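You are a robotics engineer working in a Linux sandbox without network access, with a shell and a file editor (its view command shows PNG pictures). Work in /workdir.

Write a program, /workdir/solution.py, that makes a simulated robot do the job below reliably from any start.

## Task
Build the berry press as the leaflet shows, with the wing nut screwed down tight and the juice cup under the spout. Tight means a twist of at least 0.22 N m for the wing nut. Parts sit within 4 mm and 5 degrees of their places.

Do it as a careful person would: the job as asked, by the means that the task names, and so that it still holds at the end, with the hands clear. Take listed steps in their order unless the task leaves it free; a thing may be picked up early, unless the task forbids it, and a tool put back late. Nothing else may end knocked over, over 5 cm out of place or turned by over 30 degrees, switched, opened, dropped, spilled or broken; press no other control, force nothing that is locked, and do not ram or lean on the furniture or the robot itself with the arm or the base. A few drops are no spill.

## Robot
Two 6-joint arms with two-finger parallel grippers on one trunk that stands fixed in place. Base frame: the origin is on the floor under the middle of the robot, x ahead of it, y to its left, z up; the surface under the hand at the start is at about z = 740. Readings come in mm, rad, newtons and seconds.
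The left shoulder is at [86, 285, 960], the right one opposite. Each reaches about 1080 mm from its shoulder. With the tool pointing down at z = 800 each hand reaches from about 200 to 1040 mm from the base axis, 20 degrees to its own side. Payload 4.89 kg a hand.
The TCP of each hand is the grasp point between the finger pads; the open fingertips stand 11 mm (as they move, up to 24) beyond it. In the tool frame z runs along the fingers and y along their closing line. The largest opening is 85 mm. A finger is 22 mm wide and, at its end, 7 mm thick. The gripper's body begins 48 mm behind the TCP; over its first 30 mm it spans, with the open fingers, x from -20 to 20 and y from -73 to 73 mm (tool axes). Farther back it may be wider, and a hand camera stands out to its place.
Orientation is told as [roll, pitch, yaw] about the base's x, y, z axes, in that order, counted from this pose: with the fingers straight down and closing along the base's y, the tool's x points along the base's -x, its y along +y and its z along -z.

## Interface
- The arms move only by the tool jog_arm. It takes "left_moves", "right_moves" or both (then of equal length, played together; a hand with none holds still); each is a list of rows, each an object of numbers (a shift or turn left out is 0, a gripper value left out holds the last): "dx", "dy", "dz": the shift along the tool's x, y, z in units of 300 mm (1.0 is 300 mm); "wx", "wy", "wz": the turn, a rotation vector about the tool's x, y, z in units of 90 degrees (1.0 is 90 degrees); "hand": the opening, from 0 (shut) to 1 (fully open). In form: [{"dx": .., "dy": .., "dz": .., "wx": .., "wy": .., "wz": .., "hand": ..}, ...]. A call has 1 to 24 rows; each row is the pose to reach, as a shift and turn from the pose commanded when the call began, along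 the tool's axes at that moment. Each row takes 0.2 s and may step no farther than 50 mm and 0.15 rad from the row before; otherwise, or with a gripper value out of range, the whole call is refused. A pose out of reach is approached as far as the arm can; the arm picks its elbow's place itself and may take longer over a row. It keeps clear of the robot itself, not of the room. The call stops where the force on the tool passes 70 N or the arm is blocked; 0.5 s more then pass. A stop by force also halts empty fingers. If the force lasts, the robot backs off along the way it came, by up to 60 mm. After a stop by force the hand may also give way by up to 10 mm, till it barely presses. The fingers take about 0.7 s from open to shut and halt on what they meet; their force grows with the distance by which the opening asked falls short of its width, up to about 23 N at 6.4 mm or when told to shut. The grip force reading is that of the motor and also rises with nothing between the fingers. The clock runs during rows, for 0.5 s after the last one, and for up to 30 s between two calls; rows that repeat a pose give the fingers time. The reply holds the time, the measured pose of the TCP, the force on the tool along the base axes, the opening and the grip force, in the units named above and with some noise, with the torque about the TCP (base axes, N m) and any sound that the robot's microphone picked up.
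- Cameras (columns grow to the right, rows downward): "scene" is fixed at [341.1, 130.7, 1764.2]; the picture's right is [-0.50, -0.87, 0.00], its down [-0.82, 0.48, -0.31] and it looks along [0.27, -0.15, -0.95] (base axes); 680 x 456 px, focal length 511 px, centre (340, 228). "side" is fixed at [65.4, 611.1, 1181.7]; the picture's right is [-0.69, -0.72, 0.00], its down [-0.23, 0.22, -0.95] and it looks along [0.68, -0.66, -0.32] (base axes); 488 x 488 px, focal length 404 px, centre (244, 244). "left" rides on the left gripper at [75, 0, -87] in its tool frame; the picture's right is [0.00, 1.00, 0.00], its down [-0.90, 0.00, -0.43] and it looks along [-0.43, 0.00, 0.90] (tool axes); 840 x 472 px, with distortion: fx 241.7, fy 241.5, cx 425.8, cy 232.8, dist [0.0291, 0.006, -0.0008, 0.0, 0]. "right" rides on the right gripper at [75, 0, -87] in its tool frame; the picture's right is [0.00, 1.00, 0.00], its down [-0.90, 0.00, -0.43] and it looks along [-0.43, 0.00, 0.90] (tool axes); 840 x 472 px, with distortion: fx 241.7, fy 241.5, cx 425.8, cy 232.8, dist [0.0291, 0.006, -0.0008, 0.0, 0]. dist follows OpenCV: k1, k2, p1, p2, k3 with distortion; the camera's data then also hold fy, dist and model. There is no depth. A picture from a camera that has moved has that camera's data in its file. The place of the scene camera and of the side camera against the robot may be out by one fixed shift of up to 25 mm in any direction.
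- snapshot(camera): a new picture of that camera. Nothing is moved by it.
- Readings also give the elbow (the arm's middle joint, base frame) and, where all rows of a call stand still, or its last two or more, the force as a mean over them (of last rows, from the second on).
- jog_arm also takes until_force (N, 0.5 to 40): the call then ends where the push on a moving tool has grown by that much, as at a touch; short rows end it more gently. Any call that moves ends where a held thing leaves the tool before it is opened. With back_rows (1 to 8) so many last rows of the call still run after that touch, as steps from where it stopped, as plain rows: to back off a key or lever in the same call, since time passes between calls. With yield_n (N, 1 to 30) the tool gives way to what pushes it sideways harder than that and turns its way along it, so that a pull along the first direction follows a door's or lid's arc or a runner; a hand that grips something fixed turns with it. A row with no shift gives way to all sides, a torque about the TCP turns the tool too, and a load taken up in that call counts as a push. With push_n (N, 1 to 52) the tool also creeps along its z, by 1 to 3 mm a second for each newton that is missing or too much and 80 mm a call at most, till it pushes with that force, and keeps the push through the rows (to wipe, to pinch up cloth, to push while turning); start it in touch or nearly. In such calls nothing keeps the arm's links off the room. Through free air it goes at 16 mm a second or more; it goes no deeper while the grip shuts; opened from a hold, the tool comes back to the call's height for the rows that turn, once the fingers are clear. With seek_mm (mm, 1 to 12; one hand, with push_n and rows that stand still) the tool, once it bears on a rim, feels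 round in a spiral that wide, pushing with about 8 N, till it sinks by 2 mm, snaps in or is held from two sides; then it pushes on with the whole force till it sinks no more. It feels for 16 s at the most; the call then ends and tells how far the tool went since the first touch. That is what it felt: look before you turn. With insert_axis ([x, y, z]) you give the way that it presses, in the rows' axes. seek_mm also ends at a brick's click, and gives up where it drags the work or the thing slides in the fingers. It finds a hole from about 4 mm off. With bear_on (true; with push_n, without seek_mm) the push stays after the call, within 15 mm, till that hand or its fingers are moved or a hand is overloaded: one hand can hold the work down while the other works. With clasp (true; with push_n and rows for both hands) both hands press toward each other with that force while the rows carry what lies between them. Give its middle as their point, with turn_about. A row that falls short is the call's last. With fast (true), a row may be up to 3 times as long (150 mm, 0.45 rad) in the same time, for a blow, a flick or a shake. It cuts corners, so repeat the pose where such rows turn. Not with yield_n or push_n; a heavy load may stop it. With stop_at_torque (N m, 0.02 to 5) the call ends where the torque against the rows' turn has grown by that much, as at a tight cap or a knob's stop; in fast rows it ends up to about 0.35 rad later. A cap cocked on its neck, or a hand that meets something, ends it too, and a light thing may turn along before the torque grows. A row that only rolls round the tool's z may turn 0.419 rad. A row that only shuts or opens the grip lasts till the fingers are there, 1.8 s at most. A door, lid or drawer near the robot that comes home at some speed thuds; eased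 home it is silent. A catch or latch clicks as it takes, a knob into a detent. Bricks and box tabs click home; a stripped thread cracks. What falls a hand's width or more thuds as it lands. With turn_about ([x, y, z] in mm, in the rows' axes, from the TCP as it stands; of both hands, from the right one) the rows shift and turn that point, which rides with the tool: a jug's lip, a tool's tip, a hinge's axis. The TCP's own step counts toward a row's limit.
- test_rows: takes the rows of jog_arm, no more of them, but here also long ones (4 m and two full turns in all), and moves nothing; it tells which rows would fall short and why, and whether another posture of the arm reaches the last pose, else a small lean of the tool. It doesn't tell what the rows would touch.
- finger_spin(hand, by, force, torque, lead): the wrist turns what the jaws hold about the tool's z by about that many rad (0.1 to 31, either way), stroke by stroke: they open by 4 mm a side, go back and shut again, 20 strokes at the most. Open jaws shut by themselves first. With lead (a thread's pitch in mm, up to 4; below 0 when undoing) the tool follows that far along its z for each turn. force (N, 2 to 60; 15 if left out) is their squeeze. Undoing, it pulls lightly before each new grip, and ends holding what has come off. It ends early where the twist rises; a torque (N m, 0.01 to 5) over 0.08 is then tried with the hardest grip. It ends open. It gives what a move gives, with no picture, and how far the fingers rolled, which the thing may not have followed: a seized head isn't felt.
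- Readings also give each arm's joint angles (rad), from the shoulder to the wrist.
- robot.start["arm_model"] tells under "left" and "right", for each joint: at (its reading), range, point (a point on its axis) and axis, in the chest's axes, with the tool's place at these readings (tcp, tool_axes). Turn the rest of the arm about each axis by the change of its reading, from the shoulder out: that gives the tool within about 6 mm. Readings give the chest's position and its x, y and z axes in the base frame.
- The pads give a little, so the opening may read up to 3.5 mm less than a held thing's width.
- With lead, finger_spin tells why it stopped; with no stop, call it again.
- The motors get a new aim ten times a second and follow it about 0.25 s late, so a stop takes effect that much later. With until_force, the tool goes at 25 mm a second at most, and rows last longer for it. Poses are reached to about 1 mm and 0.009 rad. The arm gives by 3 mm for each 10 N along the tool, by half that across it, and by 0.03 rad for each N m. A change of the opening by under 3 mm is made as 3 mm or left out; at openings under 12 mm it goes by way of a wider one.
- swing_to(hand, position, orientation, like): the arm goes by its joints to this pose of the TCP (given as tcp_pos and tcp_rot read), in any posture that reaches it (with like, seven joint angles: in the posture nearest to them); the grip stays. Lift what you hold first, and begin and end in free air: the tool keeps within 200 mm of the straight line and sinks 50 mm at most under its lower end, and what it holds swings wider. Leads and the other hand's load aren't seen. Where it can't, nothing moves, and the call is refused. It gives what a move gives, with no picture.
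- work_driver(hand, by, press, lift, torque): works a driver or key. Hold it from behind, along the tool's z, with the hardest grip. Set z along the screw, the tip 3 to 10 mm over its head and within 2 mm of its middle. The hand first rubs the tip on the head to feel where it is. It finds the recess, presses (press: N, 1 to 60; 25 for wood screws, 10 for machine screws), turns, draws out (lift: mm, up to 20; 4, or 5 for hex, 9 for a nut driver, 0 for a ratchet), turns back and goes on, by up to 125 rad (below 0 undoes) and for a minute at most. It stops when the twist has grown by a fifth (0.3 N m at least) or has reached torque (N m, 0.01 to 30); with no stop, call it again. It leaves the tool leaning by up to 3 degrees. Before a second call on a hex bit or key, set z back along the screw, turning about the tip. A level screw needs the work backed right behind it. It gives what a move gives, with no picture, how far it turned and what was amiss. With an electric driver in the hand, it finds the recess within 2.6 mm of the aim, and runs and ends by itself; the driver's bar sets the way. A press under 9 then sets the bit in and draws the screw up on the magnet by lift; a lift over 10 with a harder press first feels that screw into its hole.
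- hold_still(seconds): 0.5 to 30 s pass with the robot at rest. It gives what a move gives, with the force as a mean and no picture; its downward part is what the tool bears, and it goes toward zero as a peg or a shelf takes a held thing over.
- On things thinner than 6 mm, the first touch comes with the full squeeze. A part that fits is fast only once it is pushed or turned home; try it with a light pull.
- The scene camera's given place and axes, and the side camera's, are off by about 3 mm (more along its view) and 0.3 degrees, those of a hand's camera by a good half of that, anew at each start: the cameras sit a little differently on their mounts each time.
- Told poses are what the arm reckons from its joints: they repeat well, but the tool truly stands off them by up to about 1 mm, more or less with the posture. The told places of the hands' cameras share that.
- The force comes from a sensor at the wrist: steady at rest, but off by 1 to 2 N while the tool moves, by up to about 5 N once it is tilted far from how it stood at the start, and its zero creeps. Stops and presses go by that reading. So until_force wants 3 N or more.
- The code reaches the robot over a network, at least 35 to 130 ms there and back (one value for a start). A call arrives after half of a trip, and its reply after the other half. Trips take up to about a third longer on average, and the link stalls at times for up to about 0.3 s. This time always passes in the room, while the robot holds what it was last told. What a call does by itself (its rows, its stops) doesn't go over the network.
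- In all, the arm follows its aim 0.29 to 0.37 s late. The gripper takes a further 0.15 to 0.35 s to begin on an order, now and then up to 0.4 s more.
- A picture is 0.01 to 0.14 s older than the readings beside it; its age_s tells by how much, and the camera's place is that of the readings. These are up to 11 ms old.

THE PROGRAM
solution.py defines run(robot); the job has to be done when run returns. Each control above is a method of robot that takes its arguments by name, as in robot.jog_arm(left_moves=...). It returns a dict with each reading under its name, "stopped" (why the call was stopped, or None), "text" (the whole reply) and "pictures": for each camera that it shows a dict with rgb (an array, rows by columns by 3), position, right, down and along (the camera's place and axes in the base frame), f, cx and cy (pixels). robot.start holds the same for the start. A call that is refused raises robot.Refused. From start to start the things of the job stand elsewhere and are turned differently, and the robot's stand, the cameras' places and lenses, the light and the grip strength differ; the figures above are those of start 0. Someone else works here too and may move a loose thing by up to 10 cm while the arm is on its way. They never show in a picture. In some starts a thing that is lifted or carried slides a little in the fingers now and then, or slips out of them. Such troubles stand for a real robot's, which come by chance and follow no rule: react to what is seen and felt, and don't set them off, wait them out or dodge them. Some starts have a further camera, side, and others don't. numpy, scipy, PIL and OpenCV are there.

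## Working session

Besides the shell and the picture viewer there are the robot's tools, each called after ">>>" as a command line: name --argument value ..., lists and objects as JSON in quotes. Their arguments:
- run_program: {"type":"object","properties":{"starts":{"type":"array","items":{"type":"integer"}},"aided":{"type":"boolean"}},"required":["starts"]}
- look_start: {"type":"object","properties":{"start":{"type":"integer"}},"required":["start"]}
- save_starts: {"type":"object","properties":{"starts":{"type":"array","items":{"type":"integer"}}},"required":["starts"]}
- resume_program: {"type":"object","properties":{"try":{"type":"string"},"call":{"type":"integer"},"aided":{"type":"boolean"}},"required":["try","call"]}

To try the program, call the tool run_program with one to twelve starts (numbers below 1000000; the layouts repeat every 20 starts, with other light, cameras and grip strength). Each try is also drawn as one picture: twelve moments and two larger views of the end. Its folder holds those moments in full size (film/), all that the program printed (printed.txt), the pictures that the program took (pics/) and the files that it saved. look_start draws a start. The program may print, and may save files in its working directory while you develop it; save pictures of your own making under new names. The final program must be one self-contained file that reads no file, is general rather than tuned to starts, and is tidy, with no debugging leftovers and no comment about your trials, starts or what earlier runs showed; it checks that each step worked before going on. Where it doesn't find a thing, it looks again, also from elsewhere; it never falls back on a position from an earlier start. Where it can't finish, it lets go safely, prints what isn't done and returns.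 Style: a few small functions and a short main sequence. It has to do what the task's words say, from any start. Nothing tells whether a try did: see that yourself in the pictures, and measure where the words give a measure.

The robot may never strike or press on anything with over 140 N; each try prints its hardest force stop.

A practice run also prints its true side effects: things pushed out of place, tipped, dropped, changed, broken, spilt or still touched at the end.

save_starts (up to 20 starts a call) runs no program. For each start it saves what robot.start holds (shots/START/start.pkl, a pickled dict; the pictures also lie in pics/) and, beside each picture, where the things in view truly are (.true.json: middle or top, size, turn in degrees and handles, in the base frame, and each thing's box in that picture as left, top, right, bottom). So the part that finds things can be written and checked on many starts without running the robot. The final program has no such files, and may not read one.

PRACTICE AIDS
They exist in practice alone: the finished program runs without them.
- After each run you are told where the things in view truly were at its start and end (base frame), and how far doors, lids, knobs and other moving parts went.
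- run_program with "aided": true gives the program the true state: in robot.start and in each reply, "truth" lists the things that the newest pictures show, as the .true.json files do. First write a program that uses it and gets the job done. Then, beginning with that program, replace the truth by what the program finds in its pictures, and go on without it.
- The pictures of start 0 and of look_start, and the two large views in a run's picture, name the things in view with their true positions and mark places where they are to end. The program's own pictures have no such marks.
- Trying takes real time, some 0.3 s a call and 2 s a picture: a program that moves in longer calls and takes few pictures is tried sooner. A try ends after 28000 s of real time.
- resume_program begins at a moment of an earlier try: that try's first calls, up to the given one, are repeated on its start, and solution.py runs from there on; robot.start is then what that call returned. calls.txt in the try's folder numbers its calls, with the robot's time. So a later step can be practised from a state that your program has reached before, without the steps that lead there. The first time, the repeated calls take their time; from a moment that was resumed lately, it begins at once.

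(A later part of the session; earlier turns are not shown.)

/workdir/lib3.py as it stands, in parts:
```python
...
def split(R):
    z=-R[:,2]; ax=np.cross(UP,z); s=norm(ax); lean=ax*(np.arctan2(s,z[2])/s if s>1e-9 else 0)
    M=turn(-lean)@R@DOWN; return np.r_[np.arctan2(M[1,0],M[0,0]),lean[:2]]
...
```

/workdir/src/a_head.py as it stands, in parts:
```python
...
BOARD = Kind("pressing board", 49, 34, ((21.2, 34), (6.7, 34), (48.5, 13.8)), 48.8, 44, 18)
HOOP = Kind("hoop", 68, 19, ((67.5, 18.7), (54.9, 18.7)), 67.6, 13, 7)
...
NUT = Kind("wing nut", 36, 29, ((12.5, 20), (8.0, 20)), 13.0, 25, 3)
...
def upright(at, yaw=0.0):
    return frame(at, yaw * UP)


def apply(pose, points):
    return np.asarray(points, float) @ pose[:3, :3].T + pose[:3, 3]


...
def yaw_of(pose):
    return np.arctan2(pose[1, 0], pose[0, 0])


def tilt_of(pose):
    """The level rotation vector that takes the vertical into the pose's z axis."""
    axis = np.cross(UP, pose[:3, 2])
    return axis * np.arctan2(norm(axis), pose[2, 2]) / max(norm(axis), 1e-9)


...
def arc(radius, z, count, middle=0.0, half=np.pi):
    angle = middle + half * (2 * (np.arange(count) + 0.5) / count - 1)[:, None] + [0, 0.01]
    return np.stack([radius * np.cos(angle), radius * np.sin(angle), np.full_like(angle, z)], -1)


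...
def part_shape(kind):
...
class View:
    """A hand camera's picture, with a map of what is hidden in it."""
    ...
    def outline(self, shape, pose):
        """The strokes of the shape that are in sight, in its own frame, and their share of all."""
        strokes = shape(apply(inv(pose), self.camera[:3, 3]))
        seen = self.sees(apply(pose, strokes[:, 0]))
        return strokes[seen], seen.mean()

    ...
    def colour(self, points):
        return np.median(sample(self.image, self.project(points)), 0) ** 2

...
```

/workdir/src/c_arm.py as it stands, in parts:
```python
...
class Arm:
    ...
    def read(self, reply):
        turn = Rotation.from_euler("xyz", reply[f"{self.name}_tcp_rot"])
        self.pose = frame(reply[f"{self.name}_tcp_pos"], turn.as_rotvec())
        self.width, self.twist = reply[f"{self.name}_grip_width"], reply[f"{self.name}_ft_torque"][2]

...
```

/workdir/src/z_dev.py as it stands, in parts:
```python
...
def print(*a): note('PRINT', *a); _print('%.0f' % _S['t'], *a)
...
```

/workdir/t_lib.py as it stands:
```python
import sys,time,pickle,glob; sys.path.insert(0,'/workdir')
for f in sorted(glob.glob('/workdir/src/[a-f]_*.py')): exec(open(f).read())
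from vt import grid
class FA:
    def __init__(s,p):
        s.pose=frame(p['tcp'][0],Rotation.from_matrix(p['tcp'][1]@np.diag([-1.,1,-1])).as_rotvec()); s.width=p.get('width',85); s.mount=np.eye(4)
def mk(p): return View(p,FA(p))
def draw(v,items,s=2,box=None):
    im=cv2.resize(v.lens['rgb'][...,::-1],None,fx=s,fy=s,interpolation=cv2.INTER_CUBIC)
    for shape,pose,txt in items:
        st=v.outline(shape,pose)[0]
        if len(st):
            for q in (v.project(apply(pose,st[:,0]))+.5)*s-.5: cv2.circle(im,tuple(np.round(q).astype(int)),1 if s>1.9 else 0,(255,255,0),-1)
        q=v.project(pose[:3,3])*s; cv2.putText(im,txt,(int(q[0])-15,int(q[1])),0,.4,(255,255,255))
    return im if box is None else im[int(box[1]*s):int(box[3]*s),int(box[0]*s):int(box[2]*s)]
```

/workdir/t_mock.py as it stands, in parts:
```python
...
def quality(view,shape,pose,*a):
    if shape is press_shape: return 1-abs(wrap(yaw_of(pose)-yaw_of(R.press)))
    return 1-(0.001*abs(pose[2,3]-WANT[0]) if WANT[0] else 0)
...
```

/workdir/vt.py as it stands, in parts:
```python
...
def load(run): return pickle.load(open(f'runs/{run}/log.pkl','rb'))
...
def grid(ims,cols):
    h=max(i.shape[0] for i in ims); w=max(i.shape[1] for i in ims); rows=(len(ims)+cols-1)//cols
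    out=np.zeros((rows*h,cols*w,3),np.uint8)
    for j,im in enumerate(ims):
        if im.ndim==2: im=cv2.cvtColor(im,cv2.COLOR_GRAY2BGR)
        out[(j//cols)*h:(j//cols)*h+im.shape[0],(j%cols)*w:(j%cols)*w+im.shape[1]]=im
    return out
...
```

>>> run_program --starts '[0,1,5,7,12,15]' --aided true

```text
start 0: the program ran to its end; ended at 587 s after 346 calls; force stops 0; side effects: none; picture: runs/017_start0/film.png
truly, at the start (base frame, mm): press base middle [729.0, 88.0, 858.0], turned -89.0 degrees; stave middle [637.0, 408.0, 807.0], turned -90.0 degrees; stave middle [637.0, 362.0, 807.0], turned -90.0 degrees; stave middle [637.0, 317.0, 807.0], turned -90.0 degrees; stave middle [637.0, 272.0, 807.0], turned -90.0 degrees; stave middle [712.0, 408.0, 807.0], turned -90.0 degrees; stave middle [712.0, 362.0, 807.0], turned -90.0 degrees; stave middle [712.0, 317.0, 807.0], turned -90.0 degrees; stave middle [712.0, 272.0, 807.0], turned -90.0 degrees; stave middle [787.0, 408.0, 807.0], turned -90.0 degrees; stave middle [787.0, 362.0, 807.0], turned -90.0 degrees; stave middle [787.0, 317.0, 807.0], turned -90.0 degrees; stave middle [787.0, 272.0, 807.0], turned -90.0 degrees; hoop middle [784.0, -180.0, 761.0], turned -90.0 degrees; pressing board middle [647.0, -162.0, 769.0], turned -90.0 degrees; spacer block middle [599.0, -284.0, 766.0], turned -165.0 degrees
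truly, at the end (base frame, mm): press base middle [729.0, 88.0, 858.0], turned -89.0 degrees; stave middle [756.0, 174.0, 857.0], turned -120.0 degrees; stave middle [673.0, 125.0, 857.0], turned -179.0 degrees; stave middle [778.0, 98.0, 857.0], turned -30.0 degrees; stave middle [729.0, 69.0, 857.0], turned -89.0 degrees; stave middle [700.0, 174.0, 857.0], turned -59.0 degrees; stave middle [777.0, 154.0, 857.0], turned -149.0 degrees; stave middle [680.0, 97.0, 857.0], turned -149.0 degrees; stave middle [757.0, 77.0, 857.0], turned -60.0 degrees; stave middle [728.0, 182.0, 857.0], turned -89.0 degrees; stave middle [679.0, 153.0, 857.0], turned -29.0 degrees; stave middle [784.0, 126.0, 857.0], turned -179.0 degrees; stave middle [701.0, 77.0, 857.0], turned -119.0 degrees; hoop middle [784.0, -180.0, 761.0], turned -90.0 degrees; pressing board middle [728.0, 126.0, 841.0], turned -81.0 degrees; spacer block middle [599.0, -284.0, 766.0], turned -165.0 degrees
492 Trouble: the hoop is no longer where it was seen
513 Trouble: the hoop is no longer where it was seen
532 Trouble: the hoop is no longer where it was seen
552 Trouble: the hoop is no longer where it was seen
575 Trouble: the hoop is no longer where it was seen
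587 Not done: hoop, spacer 1, spacer 2, spacer 3, washer, wing nut, tightening the nut, juice cup
sim 586.9 real 781

start 1: the program ran to its end; ended at 491 s after 283 calls; force stops 0; side effects: bp stave5 on the floor; picture: runs/017_start1/film.png
truly, at the start (base frame, mm): press base middle [845.0, 226.0, 858.0], turned -100.0 degrees; stave middle [737.0, 558.0, 807.0], turned -90.0 degrees; stave middle [737.0, 513.0, 807.0], turned -90.0 degrees; stave middle [737.0, 468.0, 807.0], turned -90.0 degrees; stave middle [737.0, 423.0, 807.0], turned -90.0 degrees; stave middle [812.0, 558.0, 807.0], turned -90.0 degrees; stave middle [812.0, 513.0, 807.0], turned -90.0 degrees; stave middle [812.0, 468.0, 807.0], turned -90.0 degrees; stave middle [812.0, 423.0, 807.0], turned -90.0 degrees; stave middle [887.0, 558.0, 807.0], turned -90.0 degrees; stave middle [887.0, 513.0, 807.0], turned -90.0 degrees; stave middle [887.0, 468.0, 807.0], turned -90.0 degrees; stave middle [887.0, 423.0, 807.0], turned -90.0 degrees; hoop middle [884.0, -30.0, 761.0], turned -90.0 degrees; pressing board middle [747.0, -12.0, 769.0], turned -90.0 degrees; spacer block middle [920.0, -242.0, 754.0], turned 144.0 degrees
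truly, at the end (base frame, mm): press base middle [845.0, 226.0, 858.0], turned -100.0 degrees; stave middle [888.0, 306.0, 857.0], turned -130.0 degrees; stave middle [797.0, 273.0, 857.0], turned -10.0 degrees; stave middle [895.0, 227.0, 857.0], turned -40.0 degrees; stave middle [842.0, 207.0, 857.0], turned -100.0 degrees; stave middle [-176.0, 262.0, 11.0], turned 74.0 degrees; stave middle [905.0, 282.0, 857.0], turned -160.0 degrees; stave middle [799.0, 243.0, 857.0], turned -160.0 degrees; stave middle [871.0, 210.0, 857.0], turned -70.0 degrees; stave middle [832.0, 315.0, 857.0], turned -70.0 degrees; stave middle [809.0, 299.0, 857.0], turned -40.0 degrees; stave middle [907.0, 253.0, 857.0], turned -10.0 degrees; stave middle [816.0, 220.0, 857.0], turned -130.0 degrees; hoop middle [884.0, -30.0, 761.0], turned -90.0 degrees; pressing board middle [852.0, 262.0, 841.0], turned -70.0 degrees; spacer block middle [920.0, -242.0, 754.0], turned 144.0 degrees
79 Trouble: the pressing board is no longer where it was seen
458 Trouble: the part slipped out of the fingers
"solution.py", line 1034, in run
    while steps and achieve(bench, *steps[0][1:]):
                    ~~~~~~~^^^^^^^^^^^^^^^^^^^^^^
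  File "solution.py", line 1076, in w
    try: r = fn(*a, **k)
             ~~^^^^^^^^^
  File "solution.py", line 1011, in achieve
    do(bench, *arguments)
    ~~^^^^^^^^^^^^^^^^^^^
  File "solution.py", line 897, in set_stave
    take_stave(bench)
    ~~~~~~~~~~^^^^^^^
  File "solution.py", line 878, in take_stave
    expected = bench.rack @ frame((*bench.sockets[0], 0))
                                    ~~~~~~~~~~~~~^^^
IndexError: list index out of range

sim 490.5 real 641

start 5: the program ran to its end; ended at 1040 s after 597 calls; force stops 0; side effects: none; picture: runs/017_start5/film.png
truly, at the start (base frame, mm): press base middle [597.0, 54.0, 858.0], turned -89.0 degrees; stave middle [549.0, 407.0, 807.0], turned -88.0 degrees; stave middle [551.0, 362.0, 807.0], turned -88.0 degrees; stave middle [552.0, 317.0, 807.0], turned -88.0 degrees; stave middle [554.0, 273.0, 807.0], turned -88.0 degrees; stave middle [624.0, 410.0, 807.0], turned -88.0 degrees; stave middle [625.0, 365.0, 807.0], turned -88.0 degrees; stave middle [627.0, 320.0, 807.0], turned -88.0 degrees; stave middle [629.0, 275.0, 807.0], turned -88.0 degrees; stave middle [699.0, 413.0, 807.0], turned -88.0 degrees; stave middle [700.0, 368.0, 807.0], turned -88.0 degrees; stave middle [702.0, 323.0, 807.0], turned -88.0 degrees; stave middle [703.0, 278.0, 807.0], turned -88.0 degrees; hoop middle [684.0, -180.0, 761.0], turned -90.0 degrees; pressing board middle [547.0, -162.0, 769.0], turned -90.0 degrees; spacer block middle [597.0, -375.0, 754.0], turned -109.0 degrees
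truly, at the end (base frame, mm): press base middle [597.0, 54.0, 858.0], turned -89.0 degrees; stave middle [624.0, 140.0, 857.0], turned -118.0 degrees; stave middle [540.0, 90.0, 857.0], turned -179.0 degrees; stave middle [644.0, 65.0, 857.0], turned -29.0 degrees; stave middle [597.0, 35.0, 857.0], turned -90.0 degrees; stave middle [568.0, 139.0, 857.0], turned -59.0 degrees; stave middle [644.0, 120.0, 857.0], turned -149.0 degrees; stave middle [548.0, 62.0, 857.0], turned -148.0 degrees; stave middle [625.0, 43.0, 857.0], turned -58.0 degrees; stave middle [596.0, 147.0, 857.0], turned -89.0 degrees; stave middle [547.0, 118.0, 857.0], turned -29.0 degrees; stave middle [652.0, 92.0, 857.0], turned -179.0 degrees; stave middle [569.0, 42.0, 857.0], turned -119.0 degrees; hoop middle [596.0, 92.0, 906.0], turned -61.0 degrees; pressing board middle [597.0, 92.0, 841.0], turned -76.0 degrees; spacer block middle [596.0, 92.0, 900.0], turned -25.0 degrees
629 Trouble: the spacer is no longer where it was seen
777 Trouble: the wing nut has moved
1040 The press is built.
sim 1040.0 real 1558

start 7: the program ran to its end; ended at 606 s after 388 calls; force stops 0; side effects: none; picture: runs/017_start7/film.png
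truly, at the start (base frame, mm): press base middle [771.0, 73.0, 858.0], turned -94.0 degrees; stave middle [698.0, 406.0, 807.0], turned -90.0 degrees; stave middle [698.0, 361.0, 807.0], turned -90.0 degrees; stave middle [698.0, 316.0, 807.0], turned -90.0 degrees; stave middle [697.0, 271.0, 807.0], turned -90.0 degrees; stave middle [773.0, 406.0, 807.0], turned -90.0 degrees; stave middle [773.0, 361.0, 807.0], turned -90.0 degrees; stave middle [773.0, 316.0, 807.0], turned -90.0 degrees; stave middle [772.0, 271.0, 807.0], turned -90.0 degrees; stave middle [848.0, 406.0, 807.0], turned -90.0 degrees; stave middle [848.0, 361.0, 807.0], turned -90.0 degrees; stave middle [848.0, 316.0, 807.0], turned -90.0 degrees; stave middle [847.0, 271.0, 807.0], turned -90.0 degrees; hoop middle [963.0, -234.0, 757.0], turned -177.0 degrees; pressing board middle [697.0, -162.0, 769.0], turned -90.0 degrees; spacer block middle [715.0, -285.0, 766.0], turned 37.0 degrees
truly, at the end (base frame, mm): press base middle [771.0, 73.0, 858.0], turned -94.0 degrees; stave middle [727.0, 141.0, 857.0], turned -34.0 degrees; stave middle [829.0, 106.0, 857.0], turned -3.0 degrees; stave middle [743.0, 63.0, 857.0], turned -124.0 degrees; stave middle [770.0, 54.0, 857.0], turned -94.0 degrees; stave middle [805.0, 157.0, 857.0], turned -124.0 degrees; stave middle [718.0, 114.0, 857.0], turned -4.0 degrees; stave middle [820.0, 79.0, 857.0], turned -34.0 degrees; stave middle [798.0, 60.0, 857.0], turned -64.0 degrees; stave middle [749.0, 160.0, 857.0], turned -64.0 degrees; stave middle [824.0, 135.0, 857.0], turned -154.0 degrees; stave middle [723.0, 85.0, 857.0], turned -154.0 degrees; stave middle [906.0, 222.0, 745.0], turned 86.0 degrees; hoop middle [963.0, -234.0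, 757.0], turned -177.0 degrees; pressing board middle [774.0, 111.0, 841.0], turned -70.0 degrees; spacer block middle [715.0, -285.0, 766.0], turned 37.0 degrees
284 Trouble: the part does not go in
"solution.py", line 1034, in run
    while steps and achieve(bench, *steps[0][1:]):
                    ~~~~~~~^^^^^^^^^^^^^^^^^^^^^^
  File "solution.py", line 1076, in w
    try: r = fn(*a, **k)
             ~~^^^^^^^^^
  File "solution.py", line 1011, in achieve
    do(bench, *arguments)
    ~~^^^^^^^^^^^^^^^^^^^
  File "solution.py", line 897, in set_stave
    take_stave(bench)
    ~~~~~~~~~~^^^^^^^
  File "solution.py", line 878, in take_stave
    expected = bench.rack @ frame((*bench.sockets[0], 0))
                                    ~~~~~~~~~~~~~^^^
IndexError: list index out of range

sim 606.3 real 822

start 12: the program ran to its end; ended at 155 s after 84 calls; force stops 0; side effects: none; picture: runs/017_start12/film.png
truly, at the start (base frame, mm): press base middle [860.0, 70.0, 858.0], turned -77.0 degrees; stave middle [782.0, 409.0, 807.0], turned -89.0 degrees; stave middle [783.0, 364.0, 807.0], turned -89.0 degrees; stave middle [784.0, 319.0, 807.0], turned -89.0 degrees; stave middle [786.0, 274.0, 807.0], turned -89.0 degrees; stave middle [857.0, 411.0, 807.0], turned -89.0 degrees; stave middle [858.0, 366.0, 807.0], turned -89.0 degrees; stave middle [859.0, 321.0, 807.0], turned -89.0 degrees; stave middle [861.0, 276.0, 807.0], turned -89.0 degrees; stave middle [932.0, 413.0, 807.0], turned -89.0 degrees; stave middle [933.0, 368.0, 807.0], turned -89.0 degrees; stave middle [934.0, 323.0, 807.0], turned -89.0 degrees; stave middle [935.0, 278.0, 807.0], turned -89.0 degrees; hoop middle [934.0, -180.0, 761.0], turned -90.0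 degrees; pressing board middle [797.0, -162.0, 769.0], turned -90.0 degrees; spacer block middle [977.0, -302.0, 766.0], turned -90.0 degrees
truly, at the end (base frame, mm): press base middle [860.0, 70.0, 858.0], turned -77.0 degrees; stave middle [782.0, 409.0, 807.0], turned -89.0 degrees; stave middle [783.0, 364.0, 807.0], turned -89.0 degrees; stave middle [784.0, 319.0, 807.0], turned -89.0 degrees; stave middle [786.0, 274.0, 807.0], turned -89.0 degrees; stave middle [857.0, 411.0, 807.0], turned -89.0 degrees; stave middle [858.0, 366.0, 807.0], turned -89.0 degrees; stave middle [859.0, 321.0, 807.0], turned -89.0 degrees; stave middle [861.0, 276.0, 807.0], turned -89.0 degrees; stave middle [932.0, 413.0, 807.0], turned -89.0 degrees; stave middle [933.0, 368.0, 807.0], turned -89.0 degrees; stave middle [934.0, 323.0, 807.0], turned -89.0 degrees; stave middle [935.0, 278.0, 807.0], turned -89.0 degrees; hoop middle [934.0, -180.0, 761.0], turned -90.0 degrees; pressing board middle [797.0, -162.0, 769.0], turned -90.0 degrees; spacer block middle [977.0, -302.0, 766.0], turned -90.0 degrees
70 Trouble: the pressing board is no longer where it was seen
88 Trouble: the pressing board is no longer where it was seen
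107 Trouble: the pressing board is no longer where it was seen
125 Trouble: the pressing board is no longer where it was seen
143 Trouble: the pressing board is no longer where it was seen
155 Not done: pressing board, stave 1, stave 2, stave 3, stave 4, stave 5, stave 6, stave 7, stave 8, stave 9, stave 10, stave 11, stave 12, hoop, spacer 1, spacer 2, spacer 3, washer, wing nut, tightening the nut, juice cup
sim 154.7 real 212

start 15: the program ran to its end; ended at 780 s after 462 calls; force stops 0; side effects: none; picture: runs/017_start15/film.png
truly, at the start (base frame, mm): press base middle [827.0, 145.0, 858.0], turned -92.0 degrees; stave middle [737.0, 458.0, 807.0], turned -90.0 degrees; stave middle [737.0, 413.0, 807.0], turned -90.0 degrees; stave middle [737.0, 368.0, 807.0], turned -90.0 degrees; stave middle [737.0, 323.0, 807.0], turned -90.0 degrees; stave middle [812.0, 458.0, 807.0], turned -90.0 degrees; stave middle [812.0, 413.0, 807.0], turned -90.0 degrees; stave middle [812.0, 368.0, 807.0], turned -90.0 degrees; stave middle [812.0, 323.0, 807.0], turned -90.0 degrees; stave middle [887.0, 458.0, 807.0], turned -90.0 degrees; stave middle [887.0, 413.0, 807.0], turned -90.0 degrees; stave middle [887.0, 368.0, 807.0], turned -90.0 degrees; stave middle [887.0, 323.0, 807.0], turned -90.0 degrees; hoop middle [889.0, -141.0, 761.0], turned -90.0 degrees; pressing board middle [747.0, -112.0, 769.0], turned -90.0 degrees; spacer block middle [695.0, -312.0, 760.0], turned 131.0 degrees
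truly, at the end (base frame, mm): press base middle [827.0, 145.0, 858.0], turned -92.0 degrees; stave middle [857.0, 230.0, 857.0], turned -122.0 degrees; stave middle [772.0, 184.0, 857.0], turned -2.0 degrees; stave middle [875.0, 153.0, 857.0], turned -32.0 degrees; stave middle [826.0, 127.0, 857.0], turned -92.0 degrees; stave middle [801.0, 231.0, 857.0], turned -62.0 degrees; stave middle [877.0, 209.0, 857.0], turned -152.0 degrees; stave middle [778.0, 156.0, 857.0], turned -152.0 degrees; stave middle [855.0, 133.0, 857.0], turned -62.0 degrees; stave middle [830.0, 238.0, 857.0], turned -92.0 degrees; stave middle [780.0, 211.0, 857.0], turned -32.0 degrees; stave middle [883.0, 181.0, 857.0], turned -2.0 degrees; stave middle [799.0, 135.0, 857.0], turned -122.0 degrees; hoop middle [827.0, 183.0, 906.0], turned -77.0 degrees; pressing board middle [828.0, 183.0, 841.0], turned -62.0 degrees; spacer block middle [687.0, -326.0, 763.0], turned -96.0 degrees
665 Trouble: the right arm did not get where it was sent: stopped in row 8 (right hand): the held thing left the tool; the commanded pose is now the measured one
668 Trouble: the part slipped out of the fingers
687 Trouble: the right arm did not get where it was sent: None
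690 Trouble: the press is not where it was
752 Trouble: no spacer is in sight
, opening)
  File "solution.py", line 495, in follow
    stopped = self.jog(steps + steps[-1:], opening, **options)
  File "solution.py", line 484, in jog
    reply = self.robot.jog_arm(**{f"{self.name}_moves": rows}, **options)
  File "solution.py", line 1063, in call
    r = getattr(s.r, k)(**kw); _S['n'] += 1; _S['t'] = r.get('time', _S['t'])
    return self._answer()
           ~~~~~~~~~~~~^^
Refused: row 7 steps farther than a row can; nothing moved

sim 778.1 real 1116
```

```bash
cd /workdir && sed -n 1,34p runs/017_start5/notes.txt | cut -c1-230; echo ...; grep -n "stack stacked\|hoop" runs/017_start5/notes.txt | head -3; awk '/> achieve +hoop/{f=1} f' runs/017_start5/notes.txt | grep -v " parts " | cut -c1-170 | head -120
```

```text
   0    0.0 > achieve   
   3    5.6   fit v3 press_ 0.90 OK [595.4 91.4 740.0 y-1.556 t0.000,0.000]
  31   53.1   mounts [-0.5 1.3 0.5 y0.001 t0.001,0.001] [-0.2 1.7 3.0 y0.002 t0.000,0.002] [595.4 91.1 740.0 y-1.558 t0.000,0.000]
  31   53.1 ======== True
  31   53.1 > achieve    pressing board 84
  35   59.4   parts v35 hoop[684.0 -180.3 752.0 y0.000 t0.000,0.000] 0.92 pres[547.1 -162.4 752.0 y-0.000 t0.000,0.000] 0.86 spac[483.5 -384.1 740.0 y-0.046 t0.000,0.000] 0.95 spac[596.5 -375.4 740.0 y-0.000 t0.000,0.000] 0.93 was
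  37   64.1   parts v37 hoop[684.0 -180.1 752.0 y0.000 t0.000,0.000] 0.92 pres[546.7 -161.6 752.0 y0.000 t0.000,0.000] 0.85 wing[466.1 -159.2 752.0 y1.569 t0.000,0.000] 1.00 spac[595.8 -375.0 740.0 y0.000 t0.000,0.000] 0.94 wash[7
  39   68.0   again (v37 v39) [546.5 -161.6 752.0 y0.000 t0.000,0.000] 0.84 TRUE [547.0, -162.0, 769.0] t0
  42   72.2   again (v42) [546.5 -161.6 752.0 y0.000 t0.000,0.000] 0.76 TRUE [547.0, -162.0, 769.0] t0
  43   74.8   take [546.5 -161.7 792.3 y0.524 t0.001,0.003] w 43.9 load [0.1 0.1 -40.3 y-0.524 t-0.002,-0.002]
  47   81.3   fit v47 shape 0.79 OK [594.9 91.2 1006.7 y0.237 t-0.005,0.007]
  47   81.3   fit v47 press_ 0.95 OK [595.7 91.1 740.0 y-1.558 t0.000,0.000]
  47   81.3   load [-1.1 0.0 -39.2 y-0.524 t-0.001,0.011] [595.0 91.1 1006.7 y0.237 t-0.005,0.007] TRUE [596.0, 92.0, 1022.0] t0
  51   90.2   release [596.1 91.3 934.1 y0.768 t0.008,-0.002]
  53   92.2   fit v53 press_ 0.87 OK [595.6 91.7 740.0 y-1.557 t0.000,0.000]
  53   92.2   fit v53 <lambd 0.65 OK [595.4 92.1 827.0 y-1.557 t0.023,-0.004]
  53   92.2 ======== True
  53   92.2 > achieve    0
  56   99.4   fit v56 <lambd 0.80 OK [626.6 342.9 752.0 y0.032 t0.000,0.000]
  59  104.1   fit v59 stave_ 0.72 OK [554.7 272.4 752.0 y0.019 t0.000,0.000]
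  65  112.6   take [554.9 272.5 870.1 y0.023 t0.000,-0.004] w 9.9 load [-0.7 -0.1 -118.1 y-0.004 t-0.000,0.004]
  69  118.9   fit v69 press_ 0.93 OK [597.0 91.4 740.0 y-1.557 t0.000,0.000]
  76  131.6   release [598.1 35.6 933.8 y0.006 t0.000,-0.004]
  78  133.6   fit v78 press_ 0.90 OK [597.1 91.6 740.0 y-1.558 t0.000,0.000]
  78  133.6   fit v78 stave_ 0.99 OK [598.4 35.4 802.0 y0.013 t0.000,0.000]
  78  133.6 ======== True
  78  133.6 > achieve    1
  81  138.3   fit v81 stave_ 0.78 OK [630.9 274.8 752.0 y0.043 t0.000,0.000]
  87  146.6   take [631.9 274.9 869.8 y0.040 t0.000,0.000] w 9.9 load [-1.0 -0.1 -117.8 y0.003 t0.000,0.000]
  91  152.9   fit v91 press_ 0.95 OK [596.7 91.6 740.0 y-1.560 t0.000,0.000]
  96  163.2   release [626.4 44.5 933.9 y0.536 t-0.004,-0.000]
  98  165.2   fit v98 press_ 0.91 OK [596.9 91.7 740.0 y-1.560 t0.000,0.000]
  98  165.2   fit v98 stave_ 0.90 OK [626.7 43.6 802.0 y0.536 t0.000,0.000]
  98  165.2 ======== True
...
6:  35   59.4   parts v35 hoop[684.0 -180.3 752.0 y0.000 t0.000,0.000] 0.92 pres[547.1 -162.4 752.0 y-0.000 t0.000,0.000] 0.86 spac[483.5 -384.1 740.0 y-0.046 t0.000,0.000] 0.95 spac[596.5 -375.4 740.0 y-0.000 t0.000,0.000] 0.93 wash[711.6 -403.0 752.0 y0.000 t0.000,0.000] 0.92 cup[484.5 -305.9 752.0 y0.000 t0.000,0.000] 0.91 wing[466.6 -159.3 752.0 y1.569 t0.000,0.000] 0.87
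7:  37   64.1   parts v37 hoop[684.0 -180.1 752.0 y0.000 t0.000,0.000] 0.92 pres[546.7 -161.6 752.0 y0.000 t0.000,0.000] 0.85 wing[466.1 -159.2 752.0 y1.569 t0.000,0.000] 1.00 spac[595.8 -375.0 740.0 y0.000 t0.000,0.000] 0.94 wash[718.6 -405.3 740.0 y-0.000 t0.000,0.000] 0.88
127: 334  539.5 > achieve    hoop 156
 334  539.5 > achieve    hoop 156
 341  553.9   again (v339 v341) [683.1 -179.2 752.0 y0.000 t0.000,0.000] 0.84 TRUE [684.0, -180.0, 761.0] t0
 344  558.6   again (v344) [683.2 -179.3 752.0 y-0.000 t0.000,0.000] 0.68 TRUE [684.0, -180.0, 761.0] t0
 345  560.5   take [698.7 -238.0 783.9 y0.255 t-0.008,0.001] w 13.3 load [-0.2 61.1 -31.5 y-0.255 t0.007,-0.003]
 349  567.2   fit v349 shape 0.71 OK [596.5 91.0 1009.1 y0.508 t0.007,-0.011]
 349  567.2   fit v349 press_ 0.92 OK [595.6 92.1 740.0 y-1.560 t0.000,0.000]
 349  567.2   load [0.1 61.4 -30.1 y-0.255 t-0.003,-0.012] [596.5 91.0 1009.1 y0.508 t0.007,-0.011] TRUE [597.0, 91.0, 1017.0] t0
 352  572.4   ! right [638.2, 48.3, 936.7] F [0.1, -0.7, 1.0] w 13.3 stopped in row 5 (right hand): the force on the tool changed by as muc
 353  573.8   release [638.2 48.3 936.6 y0.761 t-0.005,0.011]
 355  575.8   fit v355 press_ 0.85 OK [595.6 92.1 740.0 y-1.560 t0.000,0.000]
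 355  575.8   fit v355 <lambd 0.86 OK [595.3 92.0 896.3 y-1.560 t-0.001,-0.014]
 355  575.8 ======== True
 355  575.8 > achieve    spacer 118
 363  590.0   again (v360 v363) [483.4 -383.9 740.0 y-0.007 t0.000,0.000] 0.95 TRUE [597.0, -375.0, 754.0] t0
 366  594.6   again (v366) [483.7 -383.6 740.0 y-0.000 t0.000,0.000] 0.86 TRUE [597.0, -375.0, 754.0] t0
 367  597.0   take [483.4 -383.6 767.1 y0.777 t-0.001,0.001] w 46.2 load [-0.1 -0.2 -27.1 y-0.784 t0.000,-0.002]
 371  604.7   fit v371 shape 0.78 OK [593.8 93.3 1006.6 y-0.016 t-0.008,0.011]
 371  604.7   fit v371 press_ 0.92 OK [595.9 91.5 740.0 y-1.561 t0.000,0.000]
 371  604.7   load [-0.2 0.0 -26.6 y-0.784 t0.002,0.011] [594.1 92.9 1006.6 y-0.016 t-0.008,0.011] TRUE [597.0, -375.0, 754.0] t0
 375  613.3   release [595.7 90.8 934.0 y0.768 t0.004,-0.010]
 377  615.3   fit v377 press_ 0.93 OK [595.6 91.7 740.0 y-1.560 t0.000,0.000]
 377  615.3   fit v377 <lambd 0.65 OK [595.4 91.5 859.1 y-1.560 t0.006,-0.008]
 377  615.3 ======== True
 377  615.3 > achieve    spacer 146
 384  628.9   PRINT Trouble: the spacer is no longer where it was seen
 387  635.1   fit v387 press_ 0.92 OK [595.6 91.6 740.0 y-1.561 t0.000,0.000]
 387  635.1   fit v387 <lambd 0.18 NO [595.6 91.4 883.4 y-1.561 t-0.005,0.006]
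 394  648.9   again (v392 v394) [499.1 -376.9 740.0 y0.002 t0.000,0.000] 0.96 TRUE [500.0, -377.0, 754.0] t0
 397  653.6   again (v397) [499.6 -376.8 740.0 y0.000 t0.000,0.000] 0.94 TRUE [500.0, -377.0, 754.0] t0
 398  656.4   take [499.2 -376.8 767.0 y-0.786 t0.002,-0.002] w 47.3 load [0.0 -0.3 -27.0 y0.788 t-0.003,0.000]
 402  664.5   fit v402 shape 0.73 OK [595.7 92.5 1006.5 y1.545 t-0.005,0.009]
 402  664.5   fit v402 press_ 0.93 OK [595.7 91.9 740.0 y-1.563 t0.000,0.000]
 402  664.5   load [0.2 0.0 -26.9 y0.788 t-0.003,0.010] [596.2 91.9 1006.5 y1.545 t-0.005,0.009] TRUE [597.0, 92.0, 1020.0] t0
 406  673.1   release [594.9 90.6 934.2 y0.758 t0.002,-0.005]
 408  675.0   fit v408 press_ 0.92 OK [595.8 91.5 740.0 y-1.561 t0.000,0.000]
 408  675.0   fit v408 <lambd 0.81 OK [595.2 91.4 886.5 y-1.561 t0.011,-0.022]
 408  675.0 ======== True
 408  675.0 > achieve    spacer 174
 417  692.4   again (v415 v417) [758.7 -334.3 749.9 y0.047 t0.301,0.335] 0.88 TRUE [596.0, 91.0, 900.0] t0
 420  697.1   again (v420) [758.3 -333.8 750.5 y0.051 t0.314,0.346] 0.84 TRUE [596.0, 91.0, 900.0] t0
 421  699.4   take [767.0 -342.7 774.2 y-0.224 t0.297,0.334] w 47.9 load [0.2 0.7 -27.0 y0.261 t0.003,0.002]
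 425  707.0   fit v425 shape 0.79 OK [597.5 92.8 1007.8 y1.018 t-0.011,0.003]
 425  707.0   fit v425 press_ 0.94 OK [596.2 91.9 740.0 y-1.562 t0.000,0.000]
 425  707.0   load [1.0 0.0 -26.0 y0.261 t-0.005,0.012] [598.1 92.1 1007.8 y1.018 t-0.011,0.003] TRUE [596.0, 91.0, 900.0] t0
 428  714.0   ! right [595.2, 90.6, 940.5] F [-0.2, -0.4, 1.0] w 47.9 stopped in row 16 (right hand): the force on the tool changed by as mu
 429  715.4   release [595.1 90.6 940.5 y0.758 t0.011,-0.005]
 431  717.1   fit v431 press_ 0.94 OK [595.9 91.9 740.0 y-1.562 t0.000,0.000]
 431  717.1   fit v431 <lambd 0.84 OK [596.0 91.7 913.8 y-1.562 t0.010,-0.012]
 431  717.1 ======== True
 431  717.1 > achieve    washer 202
 438  729.7   again (v436 v438) [718.7 -404.1 740.0 y-0.001 t0.000,0.000] 0.86 
 441  734.5   again (v441) [719.4 -404.1 740.0 y-0.000 t0.000,0.000] 0.81 
 442  737.1   take [718.7 -403.2 765.6 y-0.002 t0.004,-0.002] w 38.1 load [-0.1 -1.0 -25.6 y0.001 t-0.004,0.002]
 446  745.0   fit v446 shape 0.62 OK [596.6 93.3 1008.4 y0.758 t-0.014,0.013]
 446  745.0   fit v446 press_ 0.93 OK [595.8 91.8 740.0 y-1.561 t0.000,0.000]
 446  745.0   load [0.2 0.0 -24.1 y0.001 t-0.006,0.026] [597.0 92.8 1008.4 y0.758 t-0.014,0.013] 
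 452  754.3   ! right [595.5, 91.3, 967.5] F [0.1, -0.6, 0.9] w 38.1 stopped in row 10 (right hand): the force on the tool changed by as mu
 453  755.7   release [595.5 91.3 967.6 y0.765 t0.022,-0.012]
 455  757.5   fit v455 press_ 0.93 OK [595.6 91.6 740.0 y-1.561 t0.000,0.000]
 455  757.5   fit v455 <lambd 0.74 OK [595.4 91.7 943.3 y-1.561 t0.019,-0.019]
 455  757.5 ======== True
 455  757.5 > achieve    wing nut 222
 462  771.6   again (v460 v462) [466.0 -163.2 752.0 y1.571 t0.000,0.000] 0.62 
 465  777.3   again (v465) [466.5 -153.0 740.0 y1.558 t0.000,0.000] 0.71 
 465  777.3   PRINT Trouble: the wing nut has moved
 468  783.0   fit v468 press_ 0.93 OK [595.5 91.6 740.0 y-1.561 t0.000,0.000]
 468  783.0   fit v468 shape 0.17 NO [595.5 92.1 963.6 y1.007 t0.021,0.002]
 475  797.7   again (v473 v475) [466.4 -159.5 752.0 y1.568 t0.000,0.000] 0.93 
 478  803.5   again (v478) [466.7 -159.5 752.0 y1.570 t0.000,0.000] 0.77 
 479  805.4   take [466.3 -159.4 779.3 y1.572 t0.002,0.007] w 24.8 load [-0.2 -0.3 -27.3 y-0.004 t-0.007,0.002]
 483  812.3   fit v483 shape 0.52 OK [595.6 91.5 1006.0 y0.757 t-0.017,-0.002]
 483  812.3   fit v483 press_ 0.94 OK [595.8 91.6 740.0 y-1.564 t0.000,0.000]
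 483  812.3   load [-0.5 0.0 -27.7 y-0.004 t-0.015,0.014] [595.8 91.4 1006.0 y0.757 t-0.017,-0.002] 
 486  817.3   ! right [596.5, 91.2, 989.4] F [0.1, 0.4, 1.0] w 24.8 stopped in row 6 (right hand): the force on the tool changed by as muc
 487  818.7   release [596.4 91.2 989.4 y0.761 t0.024,-0.002]
 489  820.3   fit v489 press_ 0.93 OK [595.9 91.6 740.0 y-1.562 t0.000,0.000]
 489  820.3   fit v489 shape 0.69 OK [595.6 91.5 962.0 y0.759 t-0.005,-0.000]
 489  820.3 ======== True
 489  820.3 > achieve   
 492  828.6   fit v492 press_ 0.94 OK [597.4 91.8 740.0 y-1.563 t0.000,0.000]
 559  977.7   ! left [597.8, 91.8, 980.6] F [-0.7, -0.4, 0.7] w 24.8 stopped in row 5 (left hand): the torque grew by the amount asked; the
 568  988.4   fit v568 press_ 0.93 OK [597.3 91.1 740.0 y-1.559 t0.000,0.000]
 568  988.4   fit v568 shape 0.71 OK [597.6 91.4 953.9 y0.313 t0.009,-0.019]
 568  988.4 ======== True
 568  988.4 > achieve   
 575 1002.1   again (v573 v575) [484.6 -305.8 752.0 y-0.000 t0.000,0.000] 0.81 
 578 1006.4   again (v578) [485.8 -305.1 752.0 y-0.000 t0.000,0.000] 0.85 
 579 1008.9   take [480.6 -306.5 788.2 y0.262 t0.075,-0.266] w 52.4 load [-5.9 -0.5 -35.9 y-0.273 t-0.004,0.276]
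 584 1018.0   fit v584 shape 0.95 OK [599.9 -83.8 870.4 y0.921 t0.008,-0.004]
 584 1018.0   fit v584 press_ 0.85 OK [596.6 90.4 740.0 y-1.564 t0.000,0.000]
 584 1018.0   load [-4.4 0.0 -35.6 y-0.272 t-0.006,0.270] [600.4 -84.0 870.4 y0.921 t0.008,-0.004] 
 591 1029.3   ! right [595.2, -51.5, 781.4] F [0.1, 0.4, 0.2] w 52.4 stopped in row 4 (right hand): the force on the tool changed by as muc
 592 1030.7   release [595.1 -51.5 781.4 y1.174 t0.250,-0.102]
 595 1034.2   fit v595 press_ 0.81 OK [596.3 90.8 740.0 y-1.559 t0.000,0.000]
 595 1034.2   fit v595 shape 0.92 OK [596.4 -46.3 745.0 y-1.564 t0.000,0.000]
 595 1034.2 ======== True
 597 1040.0 PRINT The press is built.
```

```bash
cd /workdir && cat >> t_lib.py <<'E'
import json
from PIL import Image
class VA:
    def __init__(s,d): s.pose,s.width,s.mount,s.load=d['pose'],d['width'],d['mount'],d['load']
_VS={}
def view(run,n):
    if run not in _VS: _VS[run]={d['n']:d for d in pickle.load(open(f'runs/{run}/views.pkl','rb'))}
    d=_VS[run][n]; f=f"runs/{run}/pics/{n:03d}_{d['arm']}"; p=json.load(open(f+'.json')); p['rgb']=np.array(Image.open(f+'.png').convert('RGB'))
    return View(p,VA(d))
def fp(x): return None if x is None else '[%.1f %.1f %.1f y%.3f t%.3f,%.3f]' % (*x[:3, 3], yaw_of(x), *tilt_of(x)[:2])
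def raw(run,n,s=1,box=None): return draw(view(run,n),[],s,box)
E
sed -n 3,14p runs/017_start12/notes.txt | cut -c1-200; awk '/> achieve +hoop/{f=1} f' runs/017_start0/notes.txt | head -8 | cut -c1-200; sed -n 5,12p runs/017_start1/notes.txt | cut -c1-200; ls runs/017_start12/pics | head -30 | tr '\n' ' '; cat runs/017_start12/pics/003_left.json
```

```text
  31   55.7   mounts [1.3 0.3 0.6 y0.002 t0.001,0.003] [-0.6 -2.2 0.8 y0.007 t0.001,0.003] [851.1 106.2 740.0 y-1.353 t0.000,0.000]
  31   55.7 ======== True
  31   55.7 > achieve    pressing board 84
  35   62.1   parts v35 hoop[934.7 -181.0 752.0 y0.000 t0.000,0.000] 0.92 pres[797.6 -162.7 752.0 y0.000 t0.000,0.000] 0.81 cup[781.4 -278.0 752.0 y0.000 t0.000,0.000] 0.91 wash[981.2 -384.8 752.0 y-0
  37   66.3   parts v37 hoop[934.3 -181.5 752.0 y-0.000 t0.000,0.000] 0.92 pres[797.1 -163.0 752.0 y-0.000 t0.000,0.000] 0.82 cup[780.9 -278.4 752.0 y0.000 t0.000,0.000] 0.92 spac[976.4 -303.4 752.0 y
  39   70.4   PRINT Trouble: the pressing board is no longer where it was seen
  42   75.8   fit v42 press_ 0.87 OK [851.1 106.5 740.0 y-1.353 t0.000,0.000]
  42   75.8   fit v42 <lambd 0.27 NO [849.9 105.6 818.7 y-1.353 t-0.012,0.030]
  45   80.5   parts v45 hoop[934.6 -181.1 752.0 y0.000 t0.000,0.000] 0.92 pres[797.7 -162.7 752.0 y0.000 t0.000,0.000] 0.80 cup[781.2 -278.0 752.0 y0.000 t0.000,0.000] 0.91 wash[981.0 -384.9 752.0 y-0
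  47   84.7   parts v47 hoop[934.3 -181.6 752.0 y-0.000 t0.000,0.000] 0.91 pres[797.1 -162.9 752.0 y-0.000 t0.000,0.000] 0.83 cup[780.7 -278.5 752.0 y0.000 t0.000,0.000] 0.91 spac[910.6 -299.4 752.0 y
  49   88.5   PRINT Trouble: the pressing board is no longer where it was seen
  52   93.9   fit v52 press_ 0.86 OK [851.1 106.3 740.0 y-1.353 t0.000,0.000]
 286  472.9 > achieve    hoop 156
 289  479.2   parts v289 hoop[784.7 -179.1 752.0 y0.000 t0.000,0.000] 0.89 spac[677.6 -400.7 740.0 y-0.000 t0.000,0.000] 0.94 wash[734.5 -283.5 752.0 y0.000 t0.000,0.000] 0.94 cup[812.0 -390.3 740.0 y
 291  483.7   parts v291 hoop[784.4 -179.5 752.0 y0.000 t0.000,0.000] 0.86 cup[810.9 -391.0 740.0 y0.000 t0.000,0.000] 0.96 wash[734.2 -284.3 752.0 y-0.007 t0.000,0.000] 0.75
 293  487.8   again (v291 v293) [784.3 -179.4 752.0 y0.000 t0.000,0.000] 0.79 TRUE [784.0, -180.0, 761.0] t0
 296  492.4   PRINT Trouble: the hoop is no longer where it was seen
 299  498.4   fit v299 press_ 0.93 OK [728.4 125.8 740.0 y-1.562 t0.000,0.000]
 299  498.4   fit v299 <lambd 0.25 NO [728.7 126.3 909.0 y-1.562 t-0.003,0.016]
 302  503.1   parts v302 hoop[784.3 -178.9 752.0 y0.000 t0.000,0.000] 0.88 spac[677.5 -400.5 740.0 y-0.000 t0.000,0.000] 0.95 wash[739.0 -283.1 740.0 y-0.000 t0.000,0.000] 0.93 cup[811.4 -390.0 740.0 
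  32   57.3 > achieve    pressing board 84
  36   63.7   parts v36 hoop[885.7 -32.0 752.0 y0.000 t0.000,0.000] 0.91 pres[748.7 -12.8 752.0 y0.000 t0.000,0.000] 0.81 cup[710.3 -228.6 740.0 y-0.000 t0.000,0.000] 0.96 wash[954.8 -143.1 740.0 y0.0
  40   75.1   parts v40 hoop[883.9 -29.7 752.0 y0.000 t0.000,0.000] 0.93 pres[746.2 -12.5 752.0 y-0.000 t0.000,0.000] 0.79 spac[674.3 -105.6 752.0 y0.000 t0.000,0.000] 0.93 cup[709.5 -228.8 740.0 y0.0
  42   78.9   PRINT Trouble: the pressing board is no longer where it was seen
  45   84.5   fit v45 press_ 0.94 OK [851.1 262.6 740.0 y-1.745 t0.000,0.000]
  45   84.5   fit v45 <lambd 0.40 NO [850.1 262.8 819.3 y-1.745 t-0.022,0.003]
  48   92.1   parts v48 hoop[885.7 -31.6 752.0 y0.000 t0.000,0.000] 0.86 pres[764.5 -81.2 752.0 y-0.000 t0.000,0.000] 0.75 cup[710.2 -228.3 740.0 y0.000 t0.000,0.000] 0.95 wash[954.9 -142.7 740.0 y0.0
  52  103.9   parts v52 hoop[884.2 -29.4 752.0 y0.000 t0.000,0.000] 0.87 pres[762.8 -80.5 752.0 y-0.000 t0.000,0.000] 0.83 cup[709.6 -228.7 740.0 y0.000 t0.000,0.000] 0.94 wash[947.1 -141.0 752.0 y0.0
000_left.json 000_left.png 000_right.json 000_right.png 000_scene.json 000_scene.png 000_side.json 000_side.png 004_left.json 004_left.png 006_left.json 006_left.png 010_left.json 010_left.png 015_left.json 015_left.png 020_left.json 020_left.png 025_right.json 025_right.png 029_right.json 029_right.png 034_right.json 034_right.png 039_right.json 039_right.png 044_right.json 044_right.png 047_right.json 047_right.png cat: runs/017_start12/pics/003_left.json: No such file or directory
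```

```bash
cd /workdir && python3 - <<'E'
import pickle,glob
for r in ('017_start12','017_start5'):
    V=pickle.load(open(f'runs/{r}/views.pkl','rb')); P=sorted(glob.glob(f'runs/{r}/pics/*.png'))[4:]
    print(len(V),len(P),[v['n'] for v in V][:14],[p.split('/')[-1][:5] for p in P][:14])
E
head -8 runs/017_start12/calls.txt; cat runs/017_start12/pics/004_left.json
```

```text
29 29 [3, 5, 8, 12, 16, 20, 23, 27, 31, 35, 37, 39, 42, 45] ['004_l', '006_l', '010_l', '015_l', '020_l', '025_r', '029_r', '034_r', '039_r', '044_r', '047_r', '049_r', '053_r', '057_r']
106 106 [3, 5, 8, 12, 16, 20, 23, 27, 31, 35, 37, 39, 42, 47] ['004_l', '006_l', '010_l', '015_l', '020_l', '025_r', '029_r', '034_r', '039_r', '044_r', '047_r', '049_r', '053_r', '060_r']
1 2.8 s jog_arm
2 6.8 s jog_arm
3 6.8 s snapshot
4 9.5 s jog_arm
5 9.6 s snapshot
6 12.9 s jog_arm
7 14.0 s jog_arm
8 14.1 s snapshot
{"position": [604.2, 170.7, 1167.5], "right": [0.0001, 1.0, 0.0001], "down": [0.9034, -0.0002, 0.4289], "along": [0.4289, 0.0, -0.9034], "f": 241.7, "cx": 425.8, "cy": 232.8, "fy": 241.5, "dist": [0.0291, 0.006, -0.0008, 0.0, 0], "model": "radial", "age_s": 0.101}
```

```bash
cd /workdir && python3 - <<'E'
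s=open('t_lib.py').read()
s=s.replace("""{d['n']:d for d in pickle.load(open(f'runs/{run}/views.pkl','rb'))}""","""{d['n']:dict(d,f=f[:-4]) for d,f in zip(pickle.load(open(f'runs/{run}/views.pkl','rb')),[f for f in sorted(glob.glob(f'runs/{run}/pics/*.png'),key=lambda f:int(f.split('/')[-1].split('_')[0])) if '/000_' not in f])}""")
s=s.replace("""f=f"runs/{run}/pics/{n:03d}_{d['arm']}";""","f=d['f'];")
open('t_lib.py','w').write(s)
E
cat > /tmp/a.py <<'E'
exec(open('t_lib.py').read())
ims=[]
for run,n,k,at in (('017_start12',39,BOARD,(797.1,-163,752)),('017_start0',296,HOOP,(784.3,-179.4,752)),('017_start5',462,NUT,(466.5,-159.5,752)),('017_start5',53,BOARD,(595.6,91.7,824))):
    v=view(run,n); p=upright(at,np.pi/2*(k is NUT)); (o,z),(i,_)=k.rings[:2]
    print(k.name,quality(v,part_shape(k),p),v.outline(part_shape(k),p)[1],v.colour(apply(p,arc((o+i)/2,z,24)[:,0])),v.grain)
    ims.append(draw(v,[(part_shape(k),p,'')],2,(230,110,620,380)))
cv2.imwrite('v/a.png',grid(ims,2))
E
python3 /tmp/a.py
```

```text
pressing board 0.6946396174264767 1.0 [0.59350836 0.49584454 0.42928112] 0.022544842
hoop 0.5844318026596441 0.8775510204081632 [0.40865266 0.31183642 0.21731837] 0.015
wing nut 0.6937971409029101 1.0 [0.13997728 0.11944093 0.12049833] 0.015
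pressing board 0.5809543135551436 1.0 [0.42973673 0.23214166 0.12955198] 0.017330442
```

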